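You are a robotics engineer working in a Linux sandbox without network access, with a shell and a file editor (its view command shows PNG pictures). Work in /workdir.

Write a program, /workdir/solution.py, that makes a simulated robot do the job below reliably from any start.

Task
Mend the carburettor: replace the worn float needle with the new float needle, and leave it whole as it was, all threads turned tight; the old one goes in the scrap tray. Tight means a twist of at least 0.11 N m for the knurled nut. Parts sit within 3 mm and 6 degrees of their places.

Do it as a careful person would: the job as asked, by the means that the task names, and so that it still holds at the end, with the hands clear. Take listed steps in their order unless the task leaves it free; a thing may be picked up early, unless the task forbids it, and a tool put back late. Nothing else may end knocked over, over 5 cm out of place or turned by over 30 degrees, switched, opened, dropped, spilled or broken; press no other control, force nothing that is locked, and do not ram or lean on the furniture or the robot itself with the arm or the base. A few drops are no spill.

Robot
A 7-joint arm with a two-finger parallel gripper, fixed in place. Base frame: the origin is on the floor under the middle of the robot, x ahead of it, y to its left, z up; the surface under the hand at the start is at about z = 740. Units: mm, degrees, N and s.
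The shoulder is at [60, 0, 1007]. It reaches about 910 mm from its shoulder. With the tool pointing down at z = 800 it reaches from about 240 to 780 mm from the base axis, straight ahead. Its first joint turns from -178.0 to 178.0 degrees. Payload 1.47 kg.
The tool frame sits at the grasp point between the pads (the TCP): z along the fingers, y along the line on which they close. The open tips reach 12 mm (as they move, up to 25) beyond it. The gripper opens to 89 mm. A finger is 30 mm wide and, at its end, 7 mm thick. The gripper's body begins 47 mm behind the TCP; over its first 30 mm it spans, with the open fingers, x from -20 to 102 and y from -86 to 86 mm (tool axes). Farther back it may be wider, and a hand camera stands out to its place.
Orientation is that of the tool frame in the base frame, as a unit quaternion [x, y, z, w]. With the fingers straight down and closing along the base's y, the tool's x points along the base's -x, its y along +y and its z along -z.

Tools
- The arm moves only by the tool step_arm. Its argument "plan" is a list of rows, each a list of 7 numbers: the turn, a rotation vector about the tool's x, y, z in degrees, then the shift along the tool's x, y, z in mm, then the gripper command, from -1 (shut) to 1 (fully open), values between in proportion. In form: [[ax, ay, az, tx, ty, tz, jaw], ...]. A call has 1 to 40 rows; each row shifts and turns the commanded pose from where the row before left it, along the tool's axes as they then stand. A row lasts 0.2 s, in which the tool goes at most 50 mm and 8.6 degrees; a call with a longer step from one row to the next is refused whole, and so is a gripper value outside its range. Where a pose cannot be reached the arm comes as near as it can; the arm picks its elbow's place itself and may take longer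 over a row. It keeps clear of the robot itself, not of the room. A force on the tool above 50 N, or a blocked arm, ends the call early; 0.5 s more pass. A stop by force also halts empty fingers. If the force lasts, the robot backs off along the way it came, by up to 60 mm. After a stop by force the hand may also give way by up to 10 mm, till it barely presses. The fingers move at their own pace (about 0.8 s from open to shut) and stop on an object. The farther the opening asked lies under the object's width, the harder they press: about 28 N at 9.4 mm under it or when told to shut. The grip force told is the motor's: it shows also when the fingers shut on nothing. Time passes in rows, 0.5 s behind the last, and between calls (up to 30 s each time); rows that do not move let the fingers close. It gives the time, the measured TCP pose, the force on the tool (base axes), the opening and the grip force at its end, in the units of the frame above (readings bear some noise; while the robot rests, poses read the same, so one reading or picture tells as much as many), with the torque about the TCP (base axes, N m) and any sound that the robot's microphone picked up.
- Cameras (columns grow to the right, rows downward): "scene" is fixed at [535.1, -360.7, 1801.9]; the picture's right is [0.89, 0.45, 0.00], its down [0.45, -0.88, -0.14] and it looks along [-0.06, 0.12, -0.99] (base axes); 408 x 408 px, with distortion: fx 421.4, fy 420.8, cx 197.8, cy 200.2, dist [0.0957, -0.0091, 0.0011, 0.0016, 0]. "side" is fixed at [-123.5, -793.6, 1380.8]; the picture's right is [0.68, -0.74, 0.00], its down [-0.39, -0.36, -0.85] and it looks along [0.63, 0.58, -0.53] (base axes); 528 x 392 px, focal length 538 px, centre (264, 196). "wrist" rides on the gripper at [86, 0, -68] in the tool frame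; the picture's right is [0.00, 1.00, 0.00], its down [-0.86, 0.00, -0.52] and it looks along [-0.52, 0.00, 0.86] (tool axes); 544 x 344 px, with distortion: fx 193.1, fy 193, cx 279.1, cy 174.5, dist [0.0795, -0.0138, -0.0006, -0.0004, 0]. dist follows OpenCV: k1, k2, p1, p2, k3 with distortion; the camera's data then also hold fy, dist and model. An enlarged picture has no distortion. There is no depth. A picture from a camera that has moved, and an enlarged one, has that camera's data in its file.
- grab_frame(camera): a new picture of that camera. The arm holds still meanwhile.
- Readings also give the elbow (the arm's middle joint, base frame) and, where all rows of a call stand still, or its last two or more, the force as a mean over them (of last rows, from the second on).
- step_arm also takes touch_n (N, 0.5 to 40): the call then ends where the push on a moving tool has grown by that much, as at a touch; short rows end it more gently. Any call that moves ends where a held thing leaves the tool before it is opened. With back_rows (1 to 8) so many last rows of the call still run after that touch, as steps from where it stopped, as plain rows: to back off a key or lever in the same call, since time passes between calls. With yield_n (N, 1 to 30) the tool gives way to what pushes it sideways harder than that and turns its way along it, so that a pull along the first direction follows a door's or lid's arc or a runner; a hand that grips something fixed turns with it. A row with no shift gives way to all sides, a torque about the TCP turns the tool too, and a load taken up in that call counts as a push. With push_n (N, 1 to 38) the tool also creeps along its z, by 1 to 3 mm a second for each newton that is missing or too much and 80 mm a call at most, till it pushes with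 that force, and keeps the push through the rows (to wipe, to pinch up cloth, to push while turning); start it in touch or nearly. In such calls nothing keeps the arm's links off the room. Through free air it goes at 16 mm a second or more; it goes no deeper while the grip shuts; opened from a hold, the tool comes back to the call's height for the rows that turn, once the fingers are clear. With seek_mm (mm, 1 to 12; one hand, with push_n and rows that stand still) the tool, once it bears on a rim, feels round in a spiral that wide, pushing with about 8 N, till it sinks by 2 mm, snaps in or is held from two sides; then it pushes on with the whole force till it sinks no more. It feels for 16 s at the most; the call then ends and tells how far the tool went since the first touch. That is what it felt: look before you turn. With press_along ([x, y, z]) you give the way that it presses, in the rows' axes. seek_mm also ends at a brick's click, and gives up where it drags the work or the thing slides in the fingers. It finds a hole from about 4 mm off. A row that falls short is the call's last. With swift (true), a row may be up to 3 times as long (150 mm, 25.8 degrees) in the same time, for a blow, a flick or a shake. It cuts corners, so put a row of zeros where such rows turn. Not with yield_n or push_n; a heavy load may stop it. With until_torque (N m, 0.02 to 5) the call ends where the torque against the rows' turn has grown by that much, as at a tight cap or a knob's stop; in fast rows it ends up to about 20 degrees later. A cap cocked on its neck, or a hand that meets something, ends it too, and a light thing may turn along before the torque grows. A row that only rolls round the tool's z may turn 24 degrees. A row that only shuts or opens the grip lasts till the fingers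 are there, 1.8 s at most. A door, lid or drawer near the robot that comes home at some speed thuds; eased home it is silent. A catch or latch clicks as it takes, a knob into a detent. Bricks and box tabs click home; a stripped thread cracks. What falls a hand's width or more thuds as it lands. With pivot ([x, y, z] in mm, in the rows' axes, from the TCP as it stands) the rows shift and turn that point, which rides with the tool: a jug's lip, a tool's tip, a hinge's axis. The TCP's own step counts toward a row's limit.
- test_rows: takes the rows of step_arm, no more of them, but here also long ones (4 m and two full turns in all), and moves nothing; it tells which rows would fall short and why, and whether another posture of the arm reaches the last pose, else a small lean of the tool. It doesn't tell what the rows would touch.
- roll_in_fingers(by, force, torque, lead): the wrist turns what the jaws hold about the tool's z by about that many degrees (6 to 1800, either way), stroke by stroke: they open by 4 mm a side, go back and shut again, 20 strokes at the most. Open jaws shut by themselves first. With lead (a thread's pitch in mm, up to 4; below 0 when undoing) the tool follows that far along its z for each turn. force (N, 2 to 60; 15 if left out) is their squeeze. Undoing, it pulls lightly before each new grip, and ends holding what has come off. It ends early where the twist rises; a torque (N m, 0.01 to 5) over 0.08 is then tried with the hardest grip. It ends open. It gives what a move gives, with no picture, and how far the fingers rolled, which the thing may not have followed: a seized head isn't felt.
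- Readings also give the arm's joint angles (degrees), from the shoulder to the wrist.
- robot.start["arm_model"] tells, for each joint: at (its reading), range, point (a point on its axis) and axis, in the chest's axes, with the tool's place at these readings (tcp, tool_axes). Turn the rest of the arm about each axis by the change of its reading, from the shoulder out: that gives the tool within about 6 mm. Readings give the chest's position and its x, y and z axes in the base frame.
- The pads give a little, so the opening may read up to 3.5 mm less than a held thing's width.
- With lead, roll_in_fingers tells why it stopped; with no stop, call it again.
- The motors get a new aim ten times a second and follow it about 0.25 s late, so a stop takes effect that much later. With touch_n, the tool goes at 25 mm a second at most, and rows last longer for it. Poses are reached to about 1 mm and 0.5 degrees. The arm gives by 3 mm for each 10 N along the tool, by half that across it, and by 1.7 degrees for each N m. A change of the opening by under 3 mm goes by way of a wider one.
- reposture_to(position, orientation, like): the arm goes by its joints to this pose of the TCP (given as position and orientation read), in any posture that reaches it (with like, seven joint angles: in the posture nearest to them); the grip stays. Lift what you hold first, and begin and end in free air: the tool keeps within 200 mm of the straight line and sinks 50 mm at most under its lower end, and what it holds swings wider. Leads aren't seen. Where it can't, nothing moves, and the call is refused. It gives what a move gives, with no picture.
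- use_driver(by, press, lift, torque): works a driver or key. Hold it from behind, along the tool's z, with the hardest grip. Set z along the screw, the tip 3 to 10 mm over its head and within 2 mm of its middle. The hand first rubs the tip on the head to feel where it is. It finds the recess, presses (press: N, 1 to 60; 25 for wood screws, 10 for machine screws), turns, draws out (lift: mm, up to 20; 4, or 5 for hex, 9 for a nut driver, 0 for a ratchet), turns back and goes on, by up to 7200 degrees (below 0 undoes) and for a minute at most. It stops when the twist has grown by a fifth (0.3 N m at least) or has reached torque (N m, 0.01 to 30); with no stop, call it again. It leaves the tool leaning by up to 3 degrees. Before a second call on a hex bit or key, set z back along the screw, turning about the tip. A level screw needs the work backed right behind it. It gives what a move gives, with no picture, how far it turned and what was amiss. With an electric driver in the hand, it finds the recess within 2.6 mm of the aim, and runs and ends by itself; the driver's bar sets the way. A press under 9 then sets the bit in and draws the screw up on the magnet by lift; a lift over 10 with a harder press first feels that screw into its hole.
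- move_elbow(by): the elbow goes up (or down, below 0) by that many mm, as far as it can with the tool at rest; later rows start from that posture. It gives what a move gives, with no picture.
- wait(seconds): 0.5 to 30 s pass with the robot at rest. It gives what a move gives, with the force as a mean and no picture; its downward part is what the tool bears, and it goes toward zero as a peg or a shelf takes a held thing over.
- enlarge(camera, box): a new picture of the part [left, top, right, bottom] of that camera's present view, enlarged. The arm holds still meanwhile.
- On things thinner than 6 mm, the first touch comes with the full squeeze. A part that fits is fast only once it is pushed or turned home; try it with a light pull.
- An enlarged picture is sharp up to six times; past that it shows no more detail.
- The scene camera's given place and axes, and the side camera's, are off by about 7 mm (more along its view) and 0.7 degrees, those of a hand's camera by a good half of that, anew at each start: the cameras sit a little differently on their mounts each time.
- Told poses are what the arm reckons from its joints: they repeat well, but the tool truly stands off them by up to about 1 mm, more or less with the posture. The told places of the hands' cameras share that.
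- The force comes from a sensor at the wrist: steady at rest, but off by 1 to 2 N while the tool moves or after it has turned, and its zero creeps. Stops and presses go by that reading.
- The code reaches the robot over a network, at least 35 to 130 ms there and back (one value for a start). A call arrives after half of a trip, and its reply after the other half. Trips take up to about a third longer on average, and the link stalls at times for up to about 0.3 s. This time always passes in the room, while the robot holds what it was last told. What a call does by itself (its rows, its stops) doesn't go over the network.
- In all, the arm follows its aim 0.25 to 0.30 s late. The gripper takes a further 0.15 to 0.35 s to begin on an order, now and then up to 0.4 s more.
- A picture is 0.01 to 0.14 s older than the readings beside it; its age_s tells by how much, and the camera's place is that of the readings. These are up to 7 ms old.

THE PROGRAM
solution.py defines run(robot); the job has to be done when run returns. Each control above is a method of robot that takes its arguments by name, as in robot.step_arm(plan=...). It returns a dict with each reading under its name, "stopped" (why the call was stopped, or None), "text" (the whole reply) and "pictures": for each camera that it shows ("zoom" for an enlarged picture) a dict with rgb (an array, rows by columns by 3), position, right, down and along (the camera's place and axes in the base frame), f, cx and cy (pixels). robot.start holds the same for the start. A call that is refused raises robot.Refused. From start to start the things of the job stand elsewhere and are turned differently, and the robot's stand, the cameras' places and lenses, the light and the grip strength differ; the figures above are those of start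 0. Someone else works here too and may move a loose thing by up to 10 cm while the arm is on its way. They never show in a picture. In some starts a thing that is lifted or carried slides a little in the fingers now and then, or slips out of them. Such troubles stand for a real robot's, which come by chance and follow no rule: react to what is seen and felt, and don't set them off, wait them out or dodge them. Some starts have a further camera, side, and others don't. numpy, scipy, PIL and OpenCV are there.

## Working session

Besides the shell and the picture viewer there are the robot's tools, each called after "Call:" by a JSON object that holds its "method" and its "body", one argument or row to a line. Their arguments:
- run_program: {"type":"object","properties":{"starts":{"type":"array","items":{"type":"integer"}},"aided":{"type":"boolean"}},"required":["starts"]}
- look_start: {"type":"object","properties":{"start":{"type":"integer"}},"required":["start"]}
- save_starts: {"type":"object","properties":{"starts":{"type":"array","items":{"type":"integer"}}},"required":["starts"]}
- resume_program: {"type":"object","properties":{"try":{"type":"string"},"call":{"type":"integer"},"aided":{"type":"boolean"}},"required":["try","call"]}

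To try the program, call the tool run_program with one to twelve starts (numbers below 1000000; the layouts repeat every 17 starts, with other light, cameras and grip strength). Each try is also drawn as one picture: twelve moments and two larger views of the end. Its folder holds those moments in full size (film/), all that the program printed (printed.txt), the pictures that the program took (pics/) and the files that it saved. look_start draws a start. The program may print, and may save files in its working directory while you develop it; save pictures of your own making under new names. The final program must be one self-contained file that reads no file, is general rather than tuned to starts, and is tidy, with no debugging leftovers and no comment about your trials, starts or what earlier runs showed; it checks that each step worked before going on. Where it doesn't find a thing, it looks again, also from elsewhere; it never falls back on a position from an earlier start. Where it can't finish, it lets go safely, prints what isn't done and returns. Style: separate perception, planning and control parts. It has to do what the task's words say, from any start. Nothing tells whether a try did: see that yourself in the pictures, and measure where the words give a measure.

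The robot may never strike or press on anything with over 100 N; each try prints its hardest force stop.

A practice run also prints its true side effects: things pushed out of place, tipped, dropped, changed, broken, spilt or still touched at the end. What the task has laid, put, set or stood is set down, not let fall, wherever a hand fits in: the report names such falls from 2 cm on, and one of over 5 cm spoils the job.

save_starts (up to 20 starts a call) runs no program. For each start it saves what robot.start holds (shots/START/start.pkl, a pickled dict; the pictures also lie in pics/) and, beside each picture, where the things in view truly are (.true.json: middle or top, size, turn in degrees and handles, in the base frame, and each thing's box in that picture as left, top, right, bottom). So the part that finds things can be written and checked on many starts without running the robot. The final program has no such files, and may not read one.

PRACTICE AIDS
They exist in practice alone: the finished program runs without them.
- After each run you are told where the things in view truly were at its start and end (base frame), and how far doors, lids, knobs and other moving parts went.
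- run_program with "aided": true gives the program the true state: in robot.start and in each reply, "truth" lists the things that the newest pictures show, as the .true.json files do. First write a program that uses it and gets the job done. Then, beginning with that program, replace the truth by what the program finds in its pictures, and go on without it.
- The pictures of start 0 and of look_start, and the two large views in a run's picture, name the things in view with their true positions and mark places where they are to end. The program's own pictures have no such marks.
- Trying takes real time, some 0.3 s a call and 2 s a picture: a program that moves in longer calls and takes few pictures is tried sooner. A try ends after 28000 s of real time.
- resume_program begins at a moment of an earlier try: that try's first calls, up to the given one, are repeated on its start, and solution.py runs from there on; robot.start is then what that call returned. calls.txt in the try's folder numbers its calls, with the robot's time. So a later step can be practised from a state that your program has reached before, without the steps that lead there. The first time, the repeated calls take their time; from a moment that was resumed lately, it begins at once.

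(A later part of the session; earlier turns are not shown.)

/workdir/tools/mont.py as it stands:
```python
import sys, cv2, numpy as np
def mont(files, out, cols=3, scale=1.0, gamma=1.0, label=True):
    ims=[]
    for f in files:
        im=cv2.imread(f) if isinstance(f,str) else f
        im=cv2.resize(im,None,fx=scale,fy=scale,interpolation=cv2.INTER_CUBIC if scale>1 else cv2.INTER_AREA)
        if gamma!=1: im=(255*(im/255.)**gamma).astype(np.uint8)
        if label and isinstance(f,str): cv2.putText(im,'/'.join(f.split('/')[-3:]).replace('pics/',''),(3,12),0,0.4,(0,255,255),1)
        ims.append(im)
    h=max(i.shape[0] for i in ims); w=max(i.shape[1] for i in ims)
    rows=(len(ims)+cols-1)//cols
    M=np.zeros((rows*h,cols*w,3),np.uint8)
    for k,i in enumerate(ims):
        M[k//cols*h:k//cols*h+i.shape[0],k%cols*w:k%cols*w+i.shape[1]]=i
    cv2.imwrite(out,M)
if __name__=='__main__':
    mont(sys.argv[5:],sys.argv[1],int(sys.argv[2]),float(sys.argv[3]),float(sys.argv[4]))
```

```bash
cd /workdir; awk '/^260 /,/^297 /' runs/040_start214/log.txt | grep -v 'aim error' | cut -c1-250
```

```text
260 t510 step_arm follow<go<try_travel<g n16 {} p[185.7 504.1 871.3] a[-0.5 -0.1] F[-0.4  0.1 -0.7] T[0.0, -0.06, -0.01] op73.9 g0 j[-11.   73.6] 
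261 t513 step_arm follow<feel<land<reach_for n10 {'touch_n': 3.0} p[186.2 503.9 842.2] a[-0.5 -0.1] F[0.  0.3 0.2] T[-0.05, -0.02, -0.01] op73.9 g0 j[-10.4  73.1] 
262 t514 step_arm set_opening<squeeze<take<g n1 {} p[186.  504.4 841.7] a[-0.5 -0.1] F[1.1 2.6 0.3] T[0.05, 0.06, 0.05] op58.0 g28 j[-10.4  73. ] 
263 t517 step_arm follow<feel<lift<take n12 {'touch_n': 12.0} p[186.3 504.3 902.1] a[-0.5 -0.1] F[ 0.  -0.2 -0.3] T[0.02, -0.01, -0.02] op46.1 g0 j[-10.3  74.2] 
   # take chamber yaw 0 tilt 0 op 46.1
264 t518 step_arm follow<go<try_travel<g n17 {} p[185.6 504.2 901.8] a[-0.5 -0.2] F[-0.3  0.1  0.2] T[-0.01, 0.02, -0.03] op46.1 g0 j[-9.9 74.2] stopped in row 1: the held thing left the tool; the commanded pose is now the measured one
   # step_arm STOPPED: stopped in row 1: the held thing left the tool; the commanded pose is now the measured one
   # RAISE in try_travel Mishap('the arm stopped: stopped in row 1: the held thing left the tool; the commanded pose is now the measured one')
265 t519 step_arm set_opening<release<recover<g n1 {} p[186. 504. 902.] a[-0.5 -0.1] F[-0.1 -0.1 -0.2] T[0.02, -0.02, 0.0] op46.1 g0 j[-9.9 74.3] 
266 t520 step_arm follow<go<release<recover n4 {} p[186.1 504.2 931.9] a[-0.5 -0.1] F[-0.3 -0.3  0.1] T[0.05, -0.05, -0.01] op46.1 g0 j[-9.7 74.7] 
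   # recover done
267 t523 step_arm follow<go<try_travel<g n9 {} p[162.3 502.6 870.4] a[-0.8  1.1] F[ -4.1 -10.6  31.4] T[-1.04, -0.37, -0.26] op49.3 g10 j[-7.6 78.9] 
269 t525 step_arm follow<go<try_travel<g n19 {} p[155.3 488.1 866. ] a[36.4 -1. ] F[-4.  -3.5  7.5] T[-0.1, -0.02, -0.19] op46.4 g3 j[-1.2 41.7] stopped in row 7: the force on the tool passed its limit at 53 N (the readings are from after the stop); 
   # step_arm STOPPED: stopped in row 7: the force on the tool passed its limit at 53 N (the readings are from after the stop); the commanded pose is now the measured one
   # RAISE in try_travel Mishap('the arm stopped: stopped in row 7: the force on the tool passed its limit at 53 N (the readings are from after the stop); the commanded pose is now the measured one')
270 t526 step_arm set_opening<release<recover<g n1 {} p[155.3 488.1 866. ] a[36.4 -1. ] F[-4.1 -3.7  7.4] T[-0.05, -0.07, -0.17] op46.4 g2 j[-1.2 41.7] 
271 t527 step_arm follow<go<release<recover n4 {} p[157.8 487.9 892.8] a[36.5 -0.9] F[ 0.2 -0.2 -0.1] T[0.01, 0.03, 0.0] op45.5 g0 j[-1.  41.4] 
   # recover done
272 t530 step_arm follow<go<try_travel<g n8 {} p[169.8 488.7 870.2] a[36.   0.9] F[ -6.5 -16.1  37.1] T[-0.58, -0.55, -0.42] op49.9 g12 j[-1.2 42. ] 
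274 t531 step_arm follow<go<try_travel<g n19 {} p[168.1 485.6 872.8] a[45.4  0.5] F[-2.4 -4.3  7.9] T[-0.09, -0.23, -0.13] op46.4 g1 j[ 0.6 32.8] stopped in row 3: the force on the tool passed its limit at 60 N (the readings are from after the stop);
   # step_arm STOPPED: stopped in row 3: the force on the tool passed its limit at 60 N (the readings are from after the stop); the commanded pose is now the measured one
   # RAISE in try_travel Mishap('the arm stopped: stopped in row 3: the force on the tool passed its limit at 60 N (the readings are from after the stop); the commanded pose is now the measured one')
275 t532 step_arm set_opening<release<recover<g n1 {} p[168.  485.5 872.7] a[45.5  0.5] F[-2.  -4.5  8. ] T[-0.1, -0.18, -0.14] op46.4 g2 j[ 0.6 32.6] 
276 t533 step_arm follow<go<release<recover n3 {} p[168.8 485.7 900.2] a[45.8  0.4] F[-0.2 -0.2  0.1] T[0.02, -0.02, -0.02] op45.5 g0 j[ 1.  31.9] 
   # recover done
277 t535 step_arm follow<go<try_travel<g n8 {} p[172.  487.7 872.7] a[45.5  1. ] F[ -5.5 -18.5  41. ] T[-0.36, -0.56, -0.42] op50.8 g14 j[ 1.1 32.7] 
279 t536 step_arm follow<go<try_travel<g n19 {} p[174.1 485.8 874.7] a[52.2  0.6] F[-1.8 -4.   7.1] T[-0.06, -0.14, -0.12] op46.7 g2 j[ 2.5 25.4] stopped in row 3: the force on the tool passed its limit at 55 N (the readings are from after the stop);
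   # step_arm STOPPED: stopped in row 3: the force on the tool passed its limit at 55 N (the readings are from after the stop); the commanded pose is now the measured one
   # RAISE in try_travel Mishap('the arm stopped: stopped in row 3: the force on the tool passed its limit at 55 N (the readings are from after the stop); the commanded pose is now the measured one')
280 t538 step_arm set_opening<release<recover<g n1 {} p[174.5 485.8 874.4] a[52.8  0.9] F[-1.4 -4.2  7.3] T[-0.07, -0.19, -0.11] op48.1 g2 j[ 2.5 24.8] 
281 t539 step_arm follow<go<release<recover n3 {} p[174.3 485.9 901.7] a[53.1  0.9] F[ 0.1 -0.2 -0.1] T[0.02, 0.01, 0.0] op46.7 g0 j[ 2.9 24.2] 
   # recover done
282 t542 step_arm follow<go<try_travel<g n8 {} p[178.4 488.5 873. ] a[53.4  1.7] F[ 1.  -9.2 36.2] T[-0.08, -0.31, -0.14] op51.6 g14 j[ 3.2 24.1] 
284 t544 step_arm follow<go<try_travel<g n19 {} p[181.  496.2 871.8] a[96.   1.5] F[-0.4 -2.   5.2] T[0.04, 0.13, 0.04] op46.7 g1 j[ 10.2 -20.6] stopped in row 8: the held thing left the tool; the commanded pose is now the measured one
   # step_arm STOPPED: stopped in row 8: the held thing left the tool; the commanded pose is now the measured one
   # RAISE in try_travel Mishap('the arm stopped: stopped in row 8: the held thing left the tool; the commanded pose is now the measured one')
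285 t545 step_arm set_opening<release<recover<g n1 {} p[180.  496.2 871.1] a[95.7  1.4] F[-2.2 -0.6  2.6] T[0.1, 0.12, 0.0] op47.6 g1 j[ 10.1 -20.3] 
286 t547 step_arm follow<go<release<recover n4 {} p[181.9 495.5 899.9] a[95.7  1.4] F[ 0.1 -0.6  0.6] T[0.05, 0.02, 0.01] op47.3 g0 j[ 10.4 -20.5] 
   # recover done
287 t549 step_arm follow<go<try_travel<g n8 {} p[186.5 483.5 859. ] a[96.  1.] F[-6.2 -3.2 14.4] T[0.24, -0.02, 0.14] op53.1 g11 j[ 10.3 -18.3] 
289 t554 step_arm follow<go<try_travel<g n19 {} p[166.5 497.3 847. ] a[ 5.8 -0. ] F[-0.8  0.3  4.7] T[-0.07, -0.12, 0.02] op50.8 g3 j[ 1.9 72.9] 
   # recognise chamber 0.33 [-41.3  77.8  28.3] y0 up0.00  true tilt None next 0.33/0 d069
291 t556 step_arm follow<go<try_travel<g n25 {} p[168.4 499.8 893.7] a[5.8 0.1] F[-0.7  0.8  4. ] T[-0.07, -0.13, -0.02] op46.7 g0 j[ 2.9 72.2] stopped in row 3: the held thing left the tool; the commanded pose is now the measured one
   # step_arm STOPPED: stopped in row 3: the held thing left the tool; the commanded pose is now the measured one
   # RAISE in try_travel Mishap('the arm stopped: stopped in row 3: the held thing left the tool; the commanded pose is now the measured one')
292 t558 step_arm set_opening<release<recover<g n1 {} p[167.2 495.9 887. ] a[ 5.8 -0.2] F[-0.2 -0.1  0. ] T[0.01, -0.02, 0.0] op46.4 g0 j[ 2.9 72.2] 
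293 t559 step_arm follow<go<release<recover n3 {} p[167.  495.6 917. ] a[ 5.8 -0.2] F[-0.2 -0.1 -0.1] T[0.0, -0.04, -0.02] op46.4 g0 j[ 3.2 72.2] 
   # recover done
294 t564 step_arm follow<go<try_travel<g n23 {} p[ 188.1  447.9 1068. ] a[89.3 30.2] F[ 0.1 -0.7 -0.4] T[0.06, 0.03, 0.01] op46.4 g0 j[-11.8 -20.7] 
   # note_loose_furniture scrap tray [198.8 -29.2  -0.7] y0 needle block [-168.8   48.4   -0.7] y0
298 t567 step_arm set_opening<spot<g<guesses n1 {} p[ 188.1  447.9 1068. ] a[89.3 30.2] F[-0.1 -1.  -0.3] T[0.1, 0.01, 0.01] op88.7 g0 j[-11.8 -20.6] 
303 t569 step_arm set_opening<spot<g<guesses n1 {} p[ 188.1  447.9 1068. ] a[89.3 30.2] F[-0.1 -0.9 -0.6] T[0.11, 0.0, 0.0] op20.0 g0 j[-11.8 -20.6] 
   # spot chamber 0.37 [147.3  68.   34.3] y-179 up0.00 | 0.31 [-20.1  46.3  -0.7] y31 up1.00 | 0.24 [ 269.5 -189.6   34.3] y61 up0.00
308 t574 step_arm follow<go<try_travel<g n17 {} p[319.  530.2 915.9] a[89.5 15.1] F[ 0.2 -0.8  0.4] T[0.06, 0.04, 0.02] op20.0 g0 j[-18.9 -39.7] 
310 t581 step_arm follow<go<try_travel<g n30 {} p[274.2 568.5 916.1] a[-0.3 15.1] F[-0.6 -0.2 -0.3] T[0.02, -0.11, -0.01] op20.0 g0 j[-17.5  77.2] 
   # recognise chamber 0.30 [51.   2.6 34.3] y75 up0.00  true tilt None next 0.30/0 d082
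312 t586 step_arm follow<go<try_travel<g n13 {} p[141.1 550.  858.4] a[-0.2  0.2] F[-2.  -0.3  8.4] T[-0.11, -0.09, -0.03] op20.3 g0 j[-11.4  78.2] 
314 t590 step_arm follow<go<try_travel<g n18 {} p[159.5 532.2 858.7] a[60.   0.3] F[ 0.   2.8 14.2] T[-0.07, 0.13, -0.02] op22.0 g2 j[-1.6 18.6] 
   # recognise chamber 0.27 [ 31.7 -47.1  -0.7] y61 up1.00  true tilt None next 0.25/0 d084
316 t594 step_arm follow<go<try_travel<g n10 {} p[176.  478.7 914.4] a[60.  -0.8] F[-0.1 -0.4  0.4] T[0.04, 0.0, 0.0] op20.0 g0 j[-1.8 16.5] 
318 t599 step_arm follow<go<try_travel<g n19 {} p[208.1 495.7 925.4] a[149.7   0.4] F[ 1.  -1.4  1.5] T[0.15, 0.15, 0.04] op20.0 g0 j[  0.8 -76.6] 
   # confirm chamber 0.22 [ 0.1 -0.  71.9] y0 up1.00  d086
   # askew chamber 0.37 [-12.2  10.2  67.4] y162 up1.00  d086
320 t602 step_arm follow<go<try_travel<g n4 {} p[208.1 495.7 925.4] a[149.6   0.4] F[ 0.7 -1.2  1.5] T[0.12, 0.1, 0.04] op20.0 g0 j[  0.8 -76.6] 
322 t606 step_arm follow<go<try_travel<g n16 {} p[176.7 483.  925. ] a[59.6  0.1] F[ 0.  -0.5  0.3] T[0.06, 0.0, 0.0] op20.0 g0 j[-1.6 16.5] 
   # askew chamber 0.40 [-12.   13.7  67.5] y163 up1.00  d088
324 t611 step_arm follow<go<try_travel<g n15 {} p[375.5 451.2 856.3] a[59.6  0.1] F[-0.1 -0.4  0.2] T[0.06, -0.01, 0.01] op20.0 g0 j[-11.9  -8.6] 
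326 t615 step_arm follow<go<try_travel<g n15 {} p[362.  483.  855.5] a[-30.3  -0.3] F[ 0.  -0.3 -0.2] T[0.04, 0.0, -0.01] op20.0 g0 j[-25.4  78.6] 
   # recognise chamber 0.00   true tilt None next - d090
328 t622 step_arm follow<go<try_travel<g n28 {} p[ -4.3 563.7 873. ] a[-30.2  -0.1] F[ 0.2 -0.5  0. ] T[0.06, 0.02, 0.0] op20.0 g0 j[-11.7 122.8] 
330 t626 step_arm follow<go<try_travel<g n16 {} p[  9.6 532.3 872.4] a[59.7  0.2] F[-0.3 -0.1  0.3] T[-0.01, -0.05, 0.0] op20.0 g0 j[ 0.9 36. ] 
   # recognise chamber 0.00   true tilt None next - d092
332 t632 step_arm follow<go<try_travel<g n24 {} p[ 339.1  406.6 1074.6] a[89.3 31.2] F[-0.2 -0.7 -0.4] T[0.04, -0.01, -0.01] op20.0 g0 j[-34.3 -43.5] 
333 t633 move_elbow raise_elbow<try_travel<g<overlook n0 {'by': 200} p[ 339.1  406.7 1074.7] a[89.3 31.2] F[ 0.1 -0.8 -0.2] T[0.04, 0.02, 0.02] op20.0 g0 j[-11.4 -51.5] 
   # note_loose_furniture scrap tray [201.2 -29.8  -0.7] y0 needle block [-167.8   48.2   -0.7] y-180
337 t636 step_arm set_opening<spot<g<guesses n1 {} p[ 339.1  406.6 1074.7] a[89.3 31.2] F[ 0.  -0.6 -0.3] T[0.02, 0.01, 0.01] op88.4 g0 j[-11.4 -51.5] 
342 t638 step_arm set_opening<spot<g<guesses n1 {} p[ 339.1  406.6 1074.8] a[89.3 31.1] F[-0.1 -0.6 -0.4] T[0.03, 0.0, 0.0] op19.7 g0 j[-11.4 -51.5] 
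   # spot chamber 0.29 [-31.6  52.   -0.7] y151 up1.00 | 0.27 [370.2  60.9  28.3] y1 up0.00 | 0.27 [ 59.  -19.2  34.3] y121 up0.00
347 t644 step_arm follow<go<try_travel<g n15 {} p[ -10.3  469.7 1075.2] a[89.2 31.1] F[ 0.  -0.9 -0.3] T[0.06, 0.01, 0.01] op19.7 g0 j[31.3 -1.2] 
348 t645 move_elbow raise_elbow<try_travel<g<overlook n0 {'by': 200} p[ -10.3  469.7 1075.1] a[89.3 31.1] F[-0.1 -0.8 -0.3] T[0.06, 0.0, 0.0] op19.7 g0 j[20.7  5.5] 
   # note_loose_furniture scrap tray [186.9 -29.4  -0.7] y0 needle block [-168.9   47.7   -0.7] y0
352 t647 step_arm set_opening<spot<g<guesses n1 {} p[ -10.3  469.8 1075.2] a[89.3 31.1] F[ 0.1 -0.6 -0.5] T[0.05, 0.01, 0.02] op88.4 g0 j[20.8  5.4] 
357 t650 step_arm set_opening<spot<g<guesses n1 {} p[ -10.3  469.8 1075.2] a[89.3 31.1] F[-0.2 -0.9 -0.4] T[0.08, -0.02, -0.02] op20.3 g0 j[20.8  5.4] 
   # spot chamber 0.58 [106.3 161.   34.3] y-179 up0.00 | 0.50 [84.3 63.4 34.3] y1 up0.00 | 0.37 [-476.4 -190.4   34.3] y91 up0.00
362 t656 step_arm follow<go<try_travel<g n22 {} p[258.2 627.  915.3] a[59.2 15.1] F[-0.3 -0.2 -0.2] T[0.01, -0.05, 0.0] op20.3 g0 j[11.1 22. ] 
364 t659 step_arm follow<go<try_travel<g n10 {} p[258.3 626.9 915.6] a[59.2 15.1] F[ 0.  -0.5  0.2] T[0.03, -0.01, 0.0] op20.3 g0 j[11.2 22. ] 
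   # recognise chamber 0.21 [131.  111.2  28.3] y-11 up0.00  true tilt None next 0.20/0 d116
366 t664 step_arm follow<go<try_travel<g n19 {} p[294.2 564.2 921.7] a[119.1   0. ] F[ 0.5 -0.8  1.2] T[0.08, 0.07, 0.04] op20.3 g0 j[ 22.8 -44.2] 
368 t673 step_arm follow<go<try_travel<g n40 {} p[275.5 543.5 957.8] a[-31.    0.1] F[-0.2 -0.1  0.4] T[0.02, -0.04, 0.0] op20.3 g0 j[ 25.3 106.3] 
369 t676 step_arm follow<go<try_travel<g n8 {} p[282.6 567.1 922. ] a[-31.    0.1] F[-0.2  0.   0.1] T[-0.02, -0.03, 0.0] op20.3 g0 j[ 24.  107.4] 
   # recognise chamber 0.23 [48.1 -5.2 34.3] y61 up0.00  true tilt None next 0.22/1 d118
371 t685 step_arm follow<go<try_travel<g n34 {} p[-315.9  333.6  870.5] a[-1.   0.1] F[-0.2  0.1  0.1] T[-0.04, -0.02, 0.0] op20.3 g0 j[ 71.1 165.4] 
372 t686 move_elbow raise_elbow<try_travel<g<look n0 {'by': 200} p[-315.9  333.8  870.6] a[-1.   0.1] F[-0.3  0.1 -0.1] T[-0.02, -0.05, 0.0] op20.3 g0 j[ 69.6 164.2] 
373 t687 move_elbow raise_elbow<try_travel<g<look n0 {'by': 200} p[-315.9  333.9  870.7] a[-1.   0.1] F[-0.4  0.2  0.1] T[-0.04, -0.06, -0.01] op20.3 g0 j[ 69.6 164.2] 
375 t690 step_arm follow<go<try_travel<g n15 {} p[-289.5  313.1  870.8] a[88.9  0.2] F[ 0.1 -0.3  0.4] T[0.01, 0.0, 0.01] op20.3 g0 j[86.6 85.1] 
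376 t692 move_elbow raise_elbow<try_travel<g<look n0 {'by': 200} p[-289.4  313.2  870.9] a[88.9  0.2] F[ 0.  -0.3  0.7] T[0.01, 0.0, 0.01] op20.3 g0 j[81.2 78.3] 
377 t692 move_elbow raise_elbow<try_travel<g<look n0 {'by': 200} p[-289.4  312.9  870.5] a[88.9  0.1] F[ 0.  -0.3  0.7] T[0.03, 0.0, 0.01] op20.3 g0 j[79.4 76.1] 
   # recognise chamber 0.20 [-413.4 -198.6   34.3] y65 up0.00  true tilt None next 0.19/0 d120
379 t700 step_arm follow<go<try_travel<g n30 {} p[ 150.7  578.2 1074.6] a[89.4 31. ] F[-0.2 -0.6 -0.4] T[0.03, -0.02, 0.0] op20.3 g0 j[109.3  32.5] 
   # note_loose_furniture needle block [-169.3   48.    -0.7] y-180
382 t702 step_arm set_opening<spot<g<guesses n1 {} p[ 150.6  578.2 1074.6] a[89.4 31. ] F[ 0.1 -0.6 -0.4] T[0.04, 0.01, 0.01] op88.4 g0 j[109.4  32.5] 
387 t704 step_arm set_opening<spot<g<guesses n1 {} p[ 150.5  578.2 1074.6] a[89.4 31. ] F[ 0.1 -0.7 -0.5] T[0.07, 0.01, 0.01] op20.0 g0 j[109.4  32.5] 
   # spot chamber 0.38 [-17.4  54.7  34.3] y-89 up0.00 | 0.38 [106.8  87.   34.3] y1 up0.00 | 0.22 [105.9 188.5  34.3] y1 up0.00
392 t710 step_arm follow<go<try_travel<g n18 {} p[160.3 520.6 875.3] a[59.3  0.4] F[ 1.7 -0.2 10.6] T[-0.17, -0.09, 0.03] op20.9 g1 j[87.8 59.1] 
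393 t712 move_elbow raise_elbow<try_travel<g<look n0 {'by': 200} p[162.7 520.8 873.5] a[59.3  0.4] F[2.1 0.6 7.6] T[-0.07, -0.07, 0.05] op21.2 g1 j[35. 30.] 
394 t713 move_elbow raise_elbow<try_travel<g<look n0 {'by': 200} p[161.4 520.2 871.7] a[59.3  0.3] F[0.6 0.8 4.2] T[0.01, 0.0, 0.01] op21.2 g0 j[ 9.3 22.3] 
396 t716 step_arm follow<go<try_travel<g n10 {} p[159.9 521.1 874.9] a[59.2  0. ] F[ 1.4 -0.7 10.3] T[-0.16, -0.08, 0.02] op20.9 g1 j[ 6.4 21.7] 
   # recognise chamber 0.25 [-32.   20.3  34.3] y83 up0.00  true tilt None next 0.25/0 d132
398 t720 step_arm follow<go<try_travel<g n15 {} p[274.4 566.  908.1] a[29.3 14.6] F[-0.5 -0.1 -0.1] T[0.0, -0.08, -0.01] op20.0 g0 j[-1.5 51. ] 
400 t723 step_arm follow<go<try_travel<g n10 {} p[276.4 567.5 915.7] a[29.2 14.9] F[-0.7 -0.1 -0.2] T[0.0, -0.11, -0.02] op20.0 g0 j[-1.3 50.7] 
   # recognise chamber 0.22 [134.6 150.1  -0.7] y129 up1.00  true tilt None next 0.22/0 d134
402 t729 step_arm follow<go<try_travel<g n20 {} p[ 247.8  338.  1073.6] a[89.7 31.3] F[-0.1 -0.9 -0.6] T[0.09, -0.01, 0.0] op20.0 g0 j[-20.5 -31.6] 
   # note_loose_furniture scrap tray [198.8 -30.8  -0.7] y-0 needle block [-168.5   47.5   -0.7] y0
406 t732 step_arm set_opening<spot<g<guesses n1 {} p[ 247.9  338.1 1073.7] a[89.7 31.3] F[-0.1 -0.7 -0.2] T[0.04, 0.0, 0.01] op88.7 g0 j[-20.5 -31.6] 
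411 t734 step_arm set_opening<spot<g<guesses n1 {} p[ 247.9  338.1 1073.7] a[89.7 31.3] F[ 0.  -0.8 -0.4] T[0.06, 0.01, 0.01] op20.3 g0 j[-20.5 -31.6] 
   # spot chamber 0.47 [334.7  46.2  34.3] y-59 up0.00 | 0.42 [152.5  59.1  34.3] y-89 up0.00 | 0.28 [22.6 -5.3 34.3] y-59 up0.00
416 t761 step_arm follow<go<try_travel<g n22 {} p[532.7 490.9 914.8] a[89.7 15. ] F[-0.1 -0.5  0.2] T[0.02, -0.01, 0.01] op20.3 g0 j[-36.6 -65.9] 
417 t762 move_elbow raise_elbow<try_travel<g<look n0 {'by': 200} p[533.2 490.9 915.4] a[89.7 15. ] F[ 0.4 -0.7  0.2] T[0.05, 0.06, 0.03] op20.3 g0 j[ -6.  -55.2] 
419 t767 step_arm follow<go<try_travel<g n20 {} p[506.4 529.9 870.3] a[-0.2  0.1] F[-0.2  0.1  0.2] T[-0.03, -0.03, -0.01] op20.3 g0 j[-21.4  42.9] 
   # recognise chamber 0.27 [269.5  41.6  -0.7] y168 up1.00  true tilt None next 0.21/-1 d147
421 t770 step_arm follow<go<try_travel<g n10 {} p[320.7 530.5 870.5] a[29.7 -0.1] F[-0.2 -0.1  0.1] T[0.01, -0.03, -0.01] op20.3 g0 j[-18.4  27.2] 
423 t779 step_arm follow<go<try_travel<g n40 {} p[361.4 536.  870. ] a[149.5   0.2] F[ 0.8 -1.3  1.5] T[0.14, 0.12, 0.04] op20.3 g0 j[-17.9 -95.9] 
   # recognise chamber 0.19 [149.2 119.6  34.3] y-142 up0.00  true tilt None next 0.18/0 d149
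425 t781 step_arm follow<go<stand_clear<run n4 {} p[360.5 535.8 999.7] a[149.5   0.2] F[ 0.6 -1.   1.3] T[0.09, 0.1, 0.04] op20.3 g0 j[-19.2 -94.3] 
   # END cpu 87 j3max 109 j7max 165
```

View /tmp/a.png

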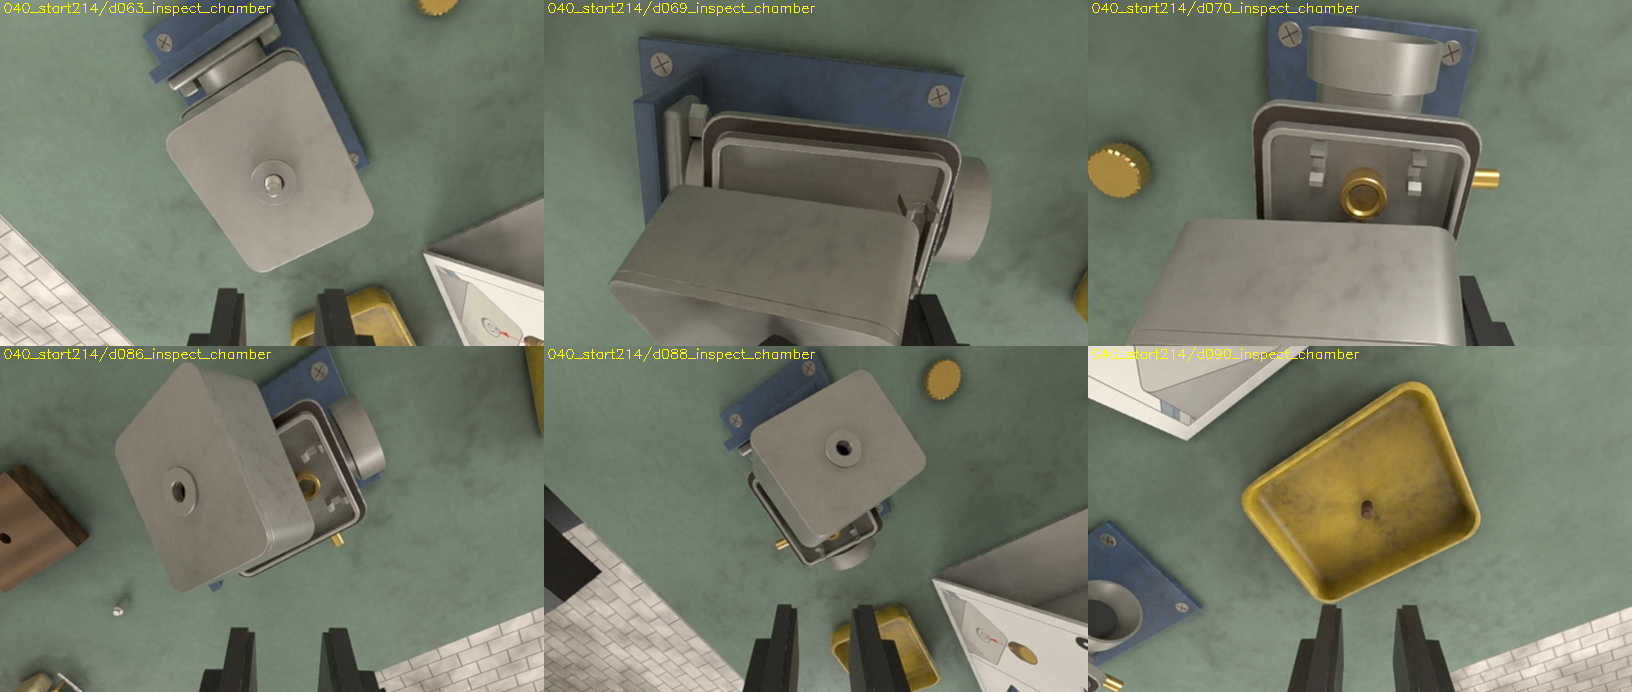

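```bash
cd /workdir; cat src/52_scout.py src/32_outline.py
```

```text
Guess = namedtuple("Guess", "pose radius exact", defaults=(22.0, False))


class Scout:
    """Moves the hand camera about to find things, and notes them in the room."""

    def __init__(self, arm, eyes, room, pilot):
        self.arm, self.eyes, self.room, self.pilot = arm, eyes, room, pilot

    # ---- The first survey ----

    def survey(self):
        """Finds the bench and everything that stands on it."""
        for guess in self.carburettor_guesses():
            for hand in islice(overlooks(self.room, self.eyes.mount, place_of(guess), yaw_of(guess) + 90), 1):
                self.swing_to(hand)
                if self.note_furniture():
                    self.eyes.calibrate()
                    self.note_furniture()
                    self.note_loose_furniture()
                    self.room.put(NEW_NEEDLE, self.spot(NEW_NEEDLE, 1)[0].pose, 8)
                    self.feel_floor()
                    self.measure_carburettor()
                    return
        raise Trouble("the carburettor is nowhere to be seen")

    def carburettor_guesses(self):
        """Its likeliest places in the first pictures, then places all round the robot."""
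        matches = []
        for camera, picture in self.eyes.first.items():
            plan = Plan([self.eyes.view_of(camera, picture)], SHOULDER, 750, 5)
            matches += plan.search(CARB.shape, all_round())
        yield from (match.pose for match in sorted(matches, key=lambda match: -match.score))
        for azimuth in (0, 50, -50, 100, -100, 145, -145):
            yield upright((*SHOULDER[:2], BENCH), azimuth) @ upright((470, 0, 0), -90)

    def swing_to(self, hand):
        """Goes to a high pose by a way that passes over anything on the bench."""
        height = BENCH + 380
        self.arm.go(at_height(self.arm.aim, max(height, self.arm.aim[2, 3])))
        high = at_height(hand, max(height, hand[2, 3]))
        self.arm.reposture(high, self.room.kinematics.posture(hand))
        self.arm.go(hand)

    def note_furniture(self):
        """Notes what the camera sees from high up; tells whether the carburettor is among it."""
        room, view = self.room, self.eyes.picture()
        plan = Plan([view], place_of(view.pose), 600, 4)
        carb = plan.search(CARB.shape, all_round(step=10))[0]
        if carb.score < 0.3:
            return False
        room.bench, room.half_width = plan.bench()
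        room.bench = room.bench @ shift(x=carry(inverse(room.bench), place_of(carb.pose))[0])
        room.put(WALL, room.bench @ shift(y=room.half_width), 4)
        leaflet = plan.footprint(LEAFLET.corners, all_round(step=3, span=180), room.on_bench(plan.points(BENCH), 60))
        if leaflet.score > 0.2:
            room.put(LEAFLET, leaflet.pose, 6)
        self.note_carburettor(self.sharpen(CARB, carb.pose), 3)
        return True

    def note_loose_furniture(self):
        """Notes the tray and the block, which somebody may have moved; gives those that it sees."""
        room, view = self.room, self.eyes.picture()
        plan = Plan([view], place_of(view.pose), 500, 4)
        matches = {thing: plan.search(thing.shape, attitudes_of(thing, UPRIGHT), room.floor,
                                      allowed=room.on_bench(plan.points(room.floor), 20))[0] for thing in (TRAY, BLOCK)}
        seen = [thing for thing, match in matches.items() if match.score > 0.35]
        for thing in seen:
            room.put(thing, self.sharpen(thing, matches[thing].pose), 3)
        return seen

    def sharpen(self, thing, pose):
        view = self.eyes.close_up(carry(pose, thing.middle), thing.radius + 20)
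        return fit_outline([(view, thing.shape)], pose, (9, 9, 0, 0, 0, 10)).pose

    def note_carburettor(self, pose, margin):
        self.room.put(CARB, pose, margin)
        for part in (FOOT, WORN_NEEDLE, FLOAT, CHAMBER, NUT):
            self.room.put(part, self.room.home(part), margin)

    def feel_floor(self):
        """Touches the bench, to know its height in the arm's own reckoning."""
        self.arm.set_opening(20)
        reach = tip_reach(20)
        places = (hand_pose(carry(place, (0, 0, reach + 6)), yaw_of(self.room.bench) + 90)
                  for place in free_places(self.room, NUT, UPRIGHT)[::12])
        self.pilot.travel(hand for hand in places if self.room.allows(hand, 20, caution=2.5))
        if not self.arm.feel(shift(z=-12) @ self.arm.aim, 2.0, 1.0):
            raise Trouble("the bench is not where it was seen")
        self.room.floor = self.arm.pose[2, 3] - reach
        self.arm.go(shift(z=26) @ self.arm.aim)

    def measure_carburettor(self):
        pose = at_height(self.room.poses[CARB], self.room.floor)
        top = carry(self.room.home(CHAMBER), box((-35, 35), (-29, 29), [35]))
        views = [view for yaw in (0, 90, 180) for view in self.look(top, 70, yaw_of(pose) + yaw, [CARB, CHAMBER, NUT])]
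        fit = fit_outline([(view, CARB.shape) for view in views], pose, (5, 5, 0.5, 0, 0, 4))
        if fit.support < 0.35:
            raise Trouble("the carburettor does not look as it should")
        self.note_carburettor(fit.pose, 1)

    # ---- Finding a loose part ----

    def look(self, points, radius, yaw, ignore):
        """A close picture of the points from the free side that is nearest to a yaw, in a list; or none."""
        hands = vantages(self.room, self.eyes.mount, points, 165, yaw, self.arm.opening, ignore)
        return [self.eyes.close_up(points.mean(0), radius)] if self.pilot.try_travel(hands) else []

    def look_twice(self, thing, middle, radius):
        """Close pictures of a part's place from two sides."""
        points = middle + 0.3 * thing.radius * box((-1, 1), (-1, 1), [0])
        ignore = [other for other, solids in self.room.obstacles.items()
                  if other is thing or any(solid.heights(points).max(0).min() < 2 for solid in solids)]
        views = self.look(points, radius, self.arm.yaw, ignore)
        return views and views + self.look(points, radius, self.arm.yaw + np.copysign(90, self.arm.joints[6]), ignore)

    def overlook(self, point):
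        """Takes the camera high over a point; tells whether it could."""
        return self.pilot.try_travel(overlooks(self.room, self.eyes.mount, point, yaw_of(self.room.poses[CARB]) + 90))

    def spot(self, thing, count):
        """The likeliest places of a part, as the camera sees them from high up, past wide and narrow fingers."""
        room, eye = self.room, place_of(self.arm.pose @ self.eyes.mount)
        below = at_height(shift(*eye) @ turn("z", self.arm.yaw), room.floor)
        tiles = []
        for opening in (FULL_OPENING, 20):
            self.arm.set_opening(opening)
            tiles += [self.eyes.close_up(point, 125) for point in carry(below, box((-105, 105), (-170, 170), [0]))]
        plan = Plan(tiles, eye, 340, max(1.1, thing.radius / 12))
        points = plan.points(room.floor + 6)
        allowed = room.on_bench(points, thing.radius / 2) & room.in_sight(eye, points, [thing])
        attitudes = [attitude for rest in thing.rests for attitude in attitudes_of(thing, rest, 30)]
        return plan.search(thing.shape, attitudes, room.floor, count, 2 * thing.radius, allowed)

    def inspect(self, thing, guess, follow=True):
        """Looks closely round a place where the part may be; and again, if it shows at the edge of the pictures."""
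        room, middle = self.room, carry(guess.pose, thing.middle)
        floor, ground, _, bears = room.ground(thing, guess.pose)
        room.put(thing, guess.pose, 8)
        views = self.look_twice(thing, middle + (0, 0, 3), thing.radius + guess.radius)
        if not views:
            return MISS

        def free(points):
            return bears(points) & (room.distances(points, [thing]) > -1)

        def credible(fit):
            if thing in NEEDLES and room.at_home(thing, fit.pose):
                return is_seat_filled(views, room.home(thing))
            return is_plausible(views, thing, fit.pose)

        fits = confirm(views, thing, guess.pose) if ground == "grey" and guess.exact else []
        if not any(map(credible, fits)):
            crooked = ground == "grey" and thing.period
            fits = [askew(views, thing, guess.pose)] if crooked else recognise(
                views, thing, middle, floor, ground, free, guess.radius)
        fit = likeliest(filter(credible, fits))
        off_centre = fit.support > 0.35 and np.linalg.norm(carry(fit.pose, thing.middle)[:2] - middle[:2]) > 35
        return self.inspect(thing, Guess(fit.pose), False) if off_centre and follow else fit

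    def guesses(self, thing):
        """Where the part was last, its likeliest places all over the bench, and the tops of other things."""
        room = self.room
        points = list(carry(room.poses[CARB], [(0, -20, 0), (150, -60, 0), (-200, 0, 0), (-40, 110, 0), (60, -130, 0)]))
        if thing in room.poses:
            points.insert(0, place_of(room.poses[thing]))
            yield Guess(room.poses[thing], exact=True)
        for count, point in enumerate(points):
            room.remove(thing)
            if self.overlook(point):
                self.note_loose_furniture()
                yield from (Guess(match.pose) for match in self.spot(thing, 3) if match.score > 0.3)
            if count == 0:
                yield Guess(room.home(thing), exact=True)
                yield from (Guess(at_height(ledge.pose, ledge.height), 45) for ledge in room.ledges(thing))

    def locate(self, thing):
        """Where a part is now.  The longer the search, the fainter the best likeness may be."""
        best, last = MISS, self.room.poses.get(thing, UPRIGHT)
        for count, guess in enumerate(self.guesses(thing)):
            best = likeliest([best, self.inspect(thing, guess)])
            if best.support > max(0.47 - 0.006 * count, 0.38):
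                self.room.put(thing, self.room.seated(thing, way_round(thing, best.pose, last)))
                return self.room.poses[thing]
        raise Trouble(f"the {thing.name} is nowhere to be seen")

    def locate_tray(self):
        room = self.room
        points = [(0, -20, 0), (200, -40, 0), (-40, 110, 0), (-200, 0, 0)]
        for point in [place_of(room.poses.get(TRAY, room.poses[CARB])), *carry(room.poses[CARB], points)]:
            if self.overlook(point) and TRAY in self.note_loose_furniture():
                return room.poses[TRAY]
        raise Trouble("the scrap tray is nowhere to be seen")


# ---- Fitting the outline of a known shape ------------------------------------------------------------

Fit = namedtuple("Fit", "pose support")
MISS = Fit(None, 0.0)
Rim = namedtuple("Rim", "view points pixels normals cues weights")


def likeliest(fits):
    return max(fits, key=lambda fit: fit.support, default=MISS)


def may_cover(solid, other):
    """Whether the other solid can hide a part of this one's outline."""
    above = (solid.facing * other.corners[:, 2]).min() >= solid.facing * solid.corners[0, 2]
    return other is not solid and not other.facing and above


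def rim_of(view, solids, pose, spacing=5.0):
    """Visible points on the outlines of the solids, with their pixels and outward normals."""
    placed = [carry(pose, solid.corners) for solid in solids]
    drawn = [view.project(corners) for corners in placed]
    masks = [view.mask([pixels]) for pixels in drawn]
    eye = carry(inverse(pose), place_of(view.pose))
    found = [(np.zeros((0, 3)), np.zeros((0, 2)), np.zeros((0, 2)), np.zeros((0, 3)), np.zeros((0, 1)))]
    for solid, corners, pixels in zip(solids, placed, drawn):
        towards = eye - solid.corners[0]
        if solid.cue is None or solid.facing and solid.facing * towards[2] < 0.3 * np.linalg.norm(towards):
            continue
        order = cv2.convexHull(pixels.astype(np.float32), returnPoints=False)[:, 0]
        ring, flat = corners[np.r_[order, order[0]]], pixels[np.r_[order, order[0]]]
        edges = np.diff(flat, axis=0)
        lengths = np.linalg.norm(edges, axis=1) + 1e-9
        ends = np.cumsum(lengths)
        marks = np.linspace(0, ends[-1], int(np.clip(ends[-1] / spacing, 16, 160)), endpoint=False) + 1e-3
        edge = np.searchsorted(ends, marks)
        share = (1 - (ends[edge] - marks) / lengths[edge])[:, None]
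        points = ring[edge] * (1 - share) + ring[edge + 1] * share
        at = view.project(points)
        normals = edges[edge, ::-1] * (1, -1) / lengths[edge, None]
        normals *= np.sign(((at - at.mean(0)) * normals).sum())
        seen = view.shows(at, 2) & ~view.lookup(view.hidden, at)
        for other, mask in zip(solids, masks):
            if may_cover(solid, other):
                seen &= ~view.lookup(mask, at + 1.5 * normals)
        found.append((points[seen], at[seen], normals[seen], np.tile(solid.cue, (seen.sum(), 1)),
                      np.full((seen.sum(), 1), len(marks) ** -0.5)))
    return Rim(view, *map(np.vstack, zip(*found)))


def edge_strength(rim, reach, width):
    """For each rim point and each pixel along its normal: how well an edge of its kind shows (0 to 1)."""
    pad = int(3 * width) + 1
    offsets = np.arange(-reach - pad, reach + pad + 1)
    at = (rim.pixels[:, None] + offsets[:, None] * rim.normals[:, None]).astype(np.float32)
    colours = cv2.remap(rim.view.logs, at[..., 0], at[..., 1], cv2.INTER_LINEAR, borderMode=cv2.BORDER_REPLICATE)
    taps = np.arange(-pad, pad + 1)
    kernel = -taps * np.exp(-0.5 * (taps / width) ** 2)
    steps = cv2.filter2D(colours, -1, (2 * kernel / np.abs(kernel).sum())[None])[:, pad:-pad]
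    signed = np.einsum("nmc,nc->nm", steps, rim.cues)
    unsigned = np.linalg.norm(steps + 3 * (steps - steps.mean(2, keepdims=True)), axis=2) * 3
    strength = np.maximum(np.where(rim.cues.any(1)[:, None], signed, unsigned), 0)
    return strength / (1 + strength)


def fit_outline(sights, pose, spread, axes=np.eye(3)):
    """Moves a shape till its outline lies on edges of the pictures.

    sights are pairs of a view and solids; spread is how far the pose may be off along and about the axes.
    """
    spread = np.array(spread, float)
    random = np.random.default_rng(0)
    total = np.zeros(6)

    def nudge(amounts):
        step = amounts * spread
        spin = Rotation.from_rotvec(axes @ step[3:], degrees=True).as_matrix()
        return rigid(spin, place_of(pose) + axes @ step[:3] - spin @ place_of(pose))

    for scale in (1.0, 0.5, 0.2, 0.0, 0.0, 0.0):
        rims = [rim for rim in (rim_of(view, solids, pose) for view, solids in sights) if len(rim.points)]
        if not rims:
            return Fit(pose, 0.0)
        slopes = np.vstack([np.column_stack([
            ((rim.view.project(carry(nudge(0.01 * unit), rim.points)) - rim.pixels) * rim.normals).sum(1) / 0.01
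            for unit in np.eye(6)]) for rim in rims])
        reach = int(np.clip(scale * np.linalg.norm(slopes, axis=1).max(), 4, 90))
        strength = np.vstack([edge_strength(rim, reach, max(1.0, reach / 14)) for rim in rims])
        rows = np.arange(len(slopes))
        if scale:
            step = np.zeros(6)
            for size in scale * np.array([1.0, 0.4, 0.15]):
                tries = step + np.vstack([np.zeros(6), random.uniform(-size, size, (1200, 6))]) * (spread > 0)
                columns = np.clip(np.rint(tries @ slopes.T).astype(int) + reach, 0, 2 * reach)
                scores = strength[rows, columns].mean(1) - 0.01 * ((total + tries) ** 2).sum(1)
                step = tries[scores.argmax()]
        else:
            peak = 1 + (strength * np.exp(-0.5 * (np.arange(-reach, reach + 1) / 4) ** 2))[:, 1:-1].argmax(1)
            left, middle, right = (strength[rows, peak + k] for k in (-1, 0, 1))
            gaps = peak - reach + np.clip((right - left) / np.maximum(4 * middle - 2 * left - 2 * right, 1e-6), -1, 1)
            weighted = slopes.T * (middle ** 2 / (1 + gaps ** 2))
            step = np.linalg.solve(weighted @ slopes + 2 * np.eye(6), weighted @ gaps - 2 * total)
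        pose = nudge(step) @ pose
        total += step
    weights = np.vstack([rim.weights for rim in rims])[:, 0]
    return Fit(pose, float(np.average(strength[:, reach - 1:reach + 2].max(1), weights=weights)))


def attitudes_of(thing, rest, step=15):
    """The ways in which a thing can be turned while it rests like this."""
    span = thing.period or step if abs(rest[2, 2]) > 0.9 else 360
    return all_round(rest, step, span)


def recognise(views, thing, near, floor, ground, free, radius):
    """The thing's likely poses at rest close to a point; their support counts colours and edges."""
    plan = Plan(views, near, radius + 2 * thing.radius, thing.radius / 22, ground)
    shape, allowed, matches = against(ground, thing.shape), free(plan.points(floor + 2)), []
    for rest in thing.rests:
        matches += plan.search(shape, attitudes_of(thing, rest), floor, 2, thing.radius, allowed)
        if abs(rest[2, 2]) < 0.9:
            flipped = [thing.resting(turn("z", 180) @ match.pose) for match in matches[-2:]]
            matches += plan.search(shape, flipped, floor, 2, thing.radius, allowed)
    slack = 2 + thing.radius / 15
    for match in matches:
        if match.score > 0.15:
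            fit = fit_outline([(view, shape) for view in views], match.pose, (slack, slack, 0.2, 0, 0, 10))
            yield Fit(fit.pose, (match.score + fit.support) / 2)


def confirm(views, thing, pose):
    """The thing's pose by its edges alone, where it is expected on another thing, in a list; or none."""
    lean = 3 if thing.period else 0
    fit = fit_outline([(view, against("grey", thing.shape)) for view in views], pose, (3, 3, 2, lean, lean, lean))
    return [Fit(fit.pose, fit.support + 0.1)] if fit.support > 0.42 else []


def askew(views, thing, pose):
    """The pose of a big part that lies crookedly on the carburettor."""
    middle = shift(*thing.middle)
    sights = [(view, moved(inverse(middle), against("grey", thing.shape))) for view in views]
    starts = [shift(*carry(pose, thing.middle) + (0, 0, 6)) @ attitude for attitude in attitudes_of(thing, UPRIGHT)]
    fit = likeliest(fit_outline(sights, start, (10, 10, 6, 10, 10, 8)) for start in starts)
    fit = fit_outline(sights, fit.pose, (3, 3, 3, 5, 5, 3))
    return Fit(fit.pose @ inverse(middle), fit.support + 0.08)


def is_plausible(views, thing, pose):
    """Nut and chamber are plain on top; their hollow sides, and the open bowl, are full of edges."""
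    if not thing.lid:
        return True
    length, width, boss, top = thing.lid
    x, y = np.mgrid[-length:length + 1, -width:width + 1]
    doubt = 0.0
    for view, (height, facing) in product(views, ((top, 1), (0, -1))):
        towards = carry(inverse(pose), place_of(view.pose)) - (0, 0, height)
        if facing * towards[2] > 0.1 * np.linalg.norm(towards):
            smooth = cv2.blur(view.logs[..., :2].mean(2), (max(3, int(view.pixels_per_mm(place_of(pose)))),) * 2)
            shades = view.lookup(smooth, view.project(carry(pose, np.dstack([x, y, np.full(x.shape, height)]))))
            slopes = np.hypot(*np.gradient(shades))
            doubt += facing * ((slopes[np.hypot(x, y) >= boss] > 0.035).mean() - 0.22)
    return doubt <= 0


def is_seat_filled(views, seat):
    """Whether a needle stands in the seat: its head then hides a part of the seat's brass ring."""
    steps = []
    for view in views:
        ring = view.project(carry(seat, lathed((4.6, 8), count=48)))
        warmth = view.lookup(view.logs[..., 1] - view.logs[..., 2], ring)
        hidden, near = (view.lookup(view.mask([view.project(carry(seat, lathed((radius, 12), (radius, 17))))]), ring)
                        for radius in (2.7, 4.5))
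        if hidden.any() and not near.all():
            steps.append(np.median(warmth[~near]) - np.median(warmth[hidden]))
    return bool(steps) and np.mean(steps) > 0.22


def slide_in_hand(view, thing, pose):
    """How far a held part has slid between the pads from where it should be, in the tool's axes."""
    fit = fit_outline([(view, thing.shape)], pose, (8, 0, 8, 0, 0, 0), view.hand[:3, :3])
    return (place_of(fit.pose) - place_of(pose)) @ view.hand[:3, :3] * (fit.support > 0.3)


def tip_astray(view, pose):
    """How far the new needle's red tip shows from where it would at this pose."""
    tip, body = (view.mask([view.project(carry(pose, solid.corners))]) for solid in NEW_NEEDLE.shape[:2])
    red = ((view.materials[..., list(TINTS).index("red")] > 0.5) & ~view.hidden).astype(np.uint8)
    expected, seen = np.argwhere(tip & ~body), np.argwhere(cv2.morphologyEx(red, cv2.MORPH_OPEN, np.ones((3, 3))))
    if not len(seen) or not len(expected):
        return np.inf
    return float(abs(np.median(seen[:, 0]) - np.median(expected[:, 0]))) / view.pixels_per_mm(place_of(pose))


def way_round(thing, pose, last):
    """Of the poses that look like this one, the one that comes of the last by sliding, or by rolling on its way."""
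    way = turn("z", bearing(place_of(pose) - place_of(last)))
    rolls = [way @ turn("y", angle) @ inverse(way) @ last for angle in (0, 90, 180, 270)]
    rolled = max(rolls, key=lambda roll: round(3 * roll[:3, 2] @ pose[:3, 2]))
    return min(thing.twins(pose, 360), key=lambda twin: angle_between(twin, rolled))
```

```bash
cd /workdir; head -40 runs/040_start217/said.txt | cut -c1-200; grep -c . runs/040_start217/said.txt
```

```text
[11 t20] calibrate 0.71 [ 84.    1.9 -66.1]
[16 t20] note_loose_furniture scrap tray [198.3 -28.7   0. ] y180 needle block [-170.4   50.1    0. ] y-180
[26 t30] spot new needle 0.44 [-280.9 -192.9    0. ] y45 up1.00
[30 t44] feel_floor 741.81
[36 t58] measure_carburettor 0.59  z741.2
[42 t69] recognise new needle 0.31 [-327.9 -195.7    0.7] y44 up1.00  true tilt None next 0.27/1 d021
[47 t75] note_loose_furniture scrap tray [179.5 -32.6   0.6] y-179 needle block [-169.8   50.4    0.6] y-180
[57 t81] spot new needle 0.71 [-73.6 -36.1   0.6] y45 up1.00 | 0.58 [-73.6  24.6   0.6] y45 up1.00 | 0.49 [ 34.5 -36.9   0.6] y45 up1.00
[65 t100] recognise new needle 0.31 [-36.6 -41.8   0.7] y44 up1.00  true tilt None next 0.25/0 d034
[69 t106] recognise new needle 0.00   true tilt None next - d036
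[73 t115] recognise new needle 0.00   true tilt None next - d038
[77 t122] confirm new needle 0.13 [17.1 -0.1 71.9] y0 up1.00  d040
[77 t122] recognise new needle 0.25 [49.5 -2.1 75.5] y98 up0.00  true tilt None next 0.23/0 d040
[77 t122] try_travel NO WAY
[81 t128] recognise new needle 0.46 [-65.9 -17.7   6. ] y46 up1.00  true tilt None next - d042
[85 t144] RAISE in take Mishap('the fingers have not closed on the new needle')
[87 t147] recover done
[91 t155] recognise new needle 0.00   true tilt None next - d044
[95 t160] note_loose_furniture scrap tray [196.5 -28.6   0.6] y180 needle block [-169.7   50.8    0.6] y-180
[105 t166] spot new needle 0.43 [ 237.  -191.4    0.6] y45 up1.00 | 0.43 [-365.8 -192.1    0.6] y45 up1.00 | 0.41 [-228.9 -192.2    0.6] y45 up1.00
[113 t185] recognise new needle 0.29 [ 192.1 -195.     0.6] y45 up1.00  true tilt None next 0.28/1 d057
[117 t197] recognise new needle 0.25 [-320.1 -193.7    0.6] y45 up1.00  true tilt None next 0.25/1 d059
[121 t204] recognise new needle 0.27 [-183.1 -193.3    0.6] y45 up1.00  true tilt None next 0.27/1 d061
[125 t214] confirm new needle 0.14 [17.2  0.7 72.1] y0 up1.00  d063
[125 t214] recognise new needle 0.25 [48.8 -1.6 75.5] y100 up0.00  true tilt None next 0.23/0 d063
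[125 t214] try_travel NO WAY
[129 t222] recognise new needle 0.55 [-66.3 -22.1   6. ] y42 up1.00  true tilt None next - d065
[133 t237] RAISE in take Mishap('the fingers have not closed on the new needle')
[135 t240] recover done
[139 t249] recognise new needle 0.00   true tilt None next - d067
[143 t254] note_loose_furniture scrap tray [197.3 -28.    0.6] y180 needle block [-169.8   51.1    0.6] y-180
[153 t259] spot new needle 0.41 [-372.7 -192.     0.6] y45 up1.00 | 0.39 [ 241.  -191.3    0.6] y45 up1.00 | 0.38 [  80.  -192.     0.6] y45 up1.00
[157 t275] recognise new needle 0.26 [-418.8 -196.9    0.7] y45 up1.00  true tilt None next 0.26/1 d080
[163 t287] recognise new needle 0.30 [ 195.2 -193.9    0.6] y46 up1.00  true tilt None next 0.28/1 d082
[167 t295] recognise new needle 0.29 [ 126.3 -195.9    0.7] y46 up1.00  true tilt None next 0.29/1 d084
[171 t304] confirm new needle 0.14 [14.6  0.7 72.3] y0 up1.00  d086
[171 t304] recognise new needle 0.28 [50.5 -1.5 75.5] y99 up0.00  true tilt None next 0.24/0 d086
[171 t304] try_travel NO WAY
[175 t311] recognise new needle 0.58 [-66.1 -21.8   6. ] y42 up1.00  true tilt None next - d088
[179 t326] RAISE in take Mishap('the fingers have not closed on the new needle')
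150
```

```bash
cd /workdir; ls runs/040_start217 | sed -n 2,48p | tr '\n' ' '; python3 tools/pk.py /tmp/a.png 4 0.8 runs/040_start217/d00[07]* runs/040_start217/d01[0-9]* runs/040_start217/d020* runs/040_start217/d04[0-3]*
```

```text
d000_note_furniture.pkl d001_sharpen_carburettor.pkl d002_calibrate.pkl d003_calibrate.pkl d004_calibrate.pkl d005_note_furniture.pkl d006_sharpen_carburettor.pkl d007_note_loose_furniture.pkl d008_sharpen_scraptray.pkl d009_sharpen_needleblock.pkl d010_spot_newneedle.pkl d011_spot_newneedle.pkl d012_spot_newneedle.pkl d013_spot_newneedle.pkl d014_spot_newneedle.pkl d015_spot_newneedle.pkl d016_spot_newneedle.pkl d017_spot_newneedle.pkl d018_measure_carburettor.pkl d019_measure_carburettor.pkl d020_measure_carburettor.pkl d021_inspect_newneedle.pkl d022_inspect_newneedle.pkl d023_note_loose_furniture.pkl d024_sharpen_scraptray.pkl d025_sharpen_needleblock.pkl d026_spot_newneedle.pkl d027_spot_newneedle.pkl d028_spot_newneedle.pkl d029_spot_newneedle.pkl d030_spot_newneedle.pkl d031_spot_newneedle.pkl d032_spot_newneedle.pkl d033_spot_newneedle.pkl d034_inspect_newneedle.pkl d035_inspect_newneedle.pkl d036_inspect_newneedle.pkl d037_inspect_newneedle.pkl d038_inspect_newneedle.pkl d039_inspect_newneedle.pkl d040_inspect_newneedle.pkl d041_inspect_newneedle.pkl d042_inspect_newneedle.pkl d043_inspect_newneedle.pkl d044_inspect_newneedle.pkl d045_inspect_newneedle.pkl d046_note_loose_furniture.pkl 
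```

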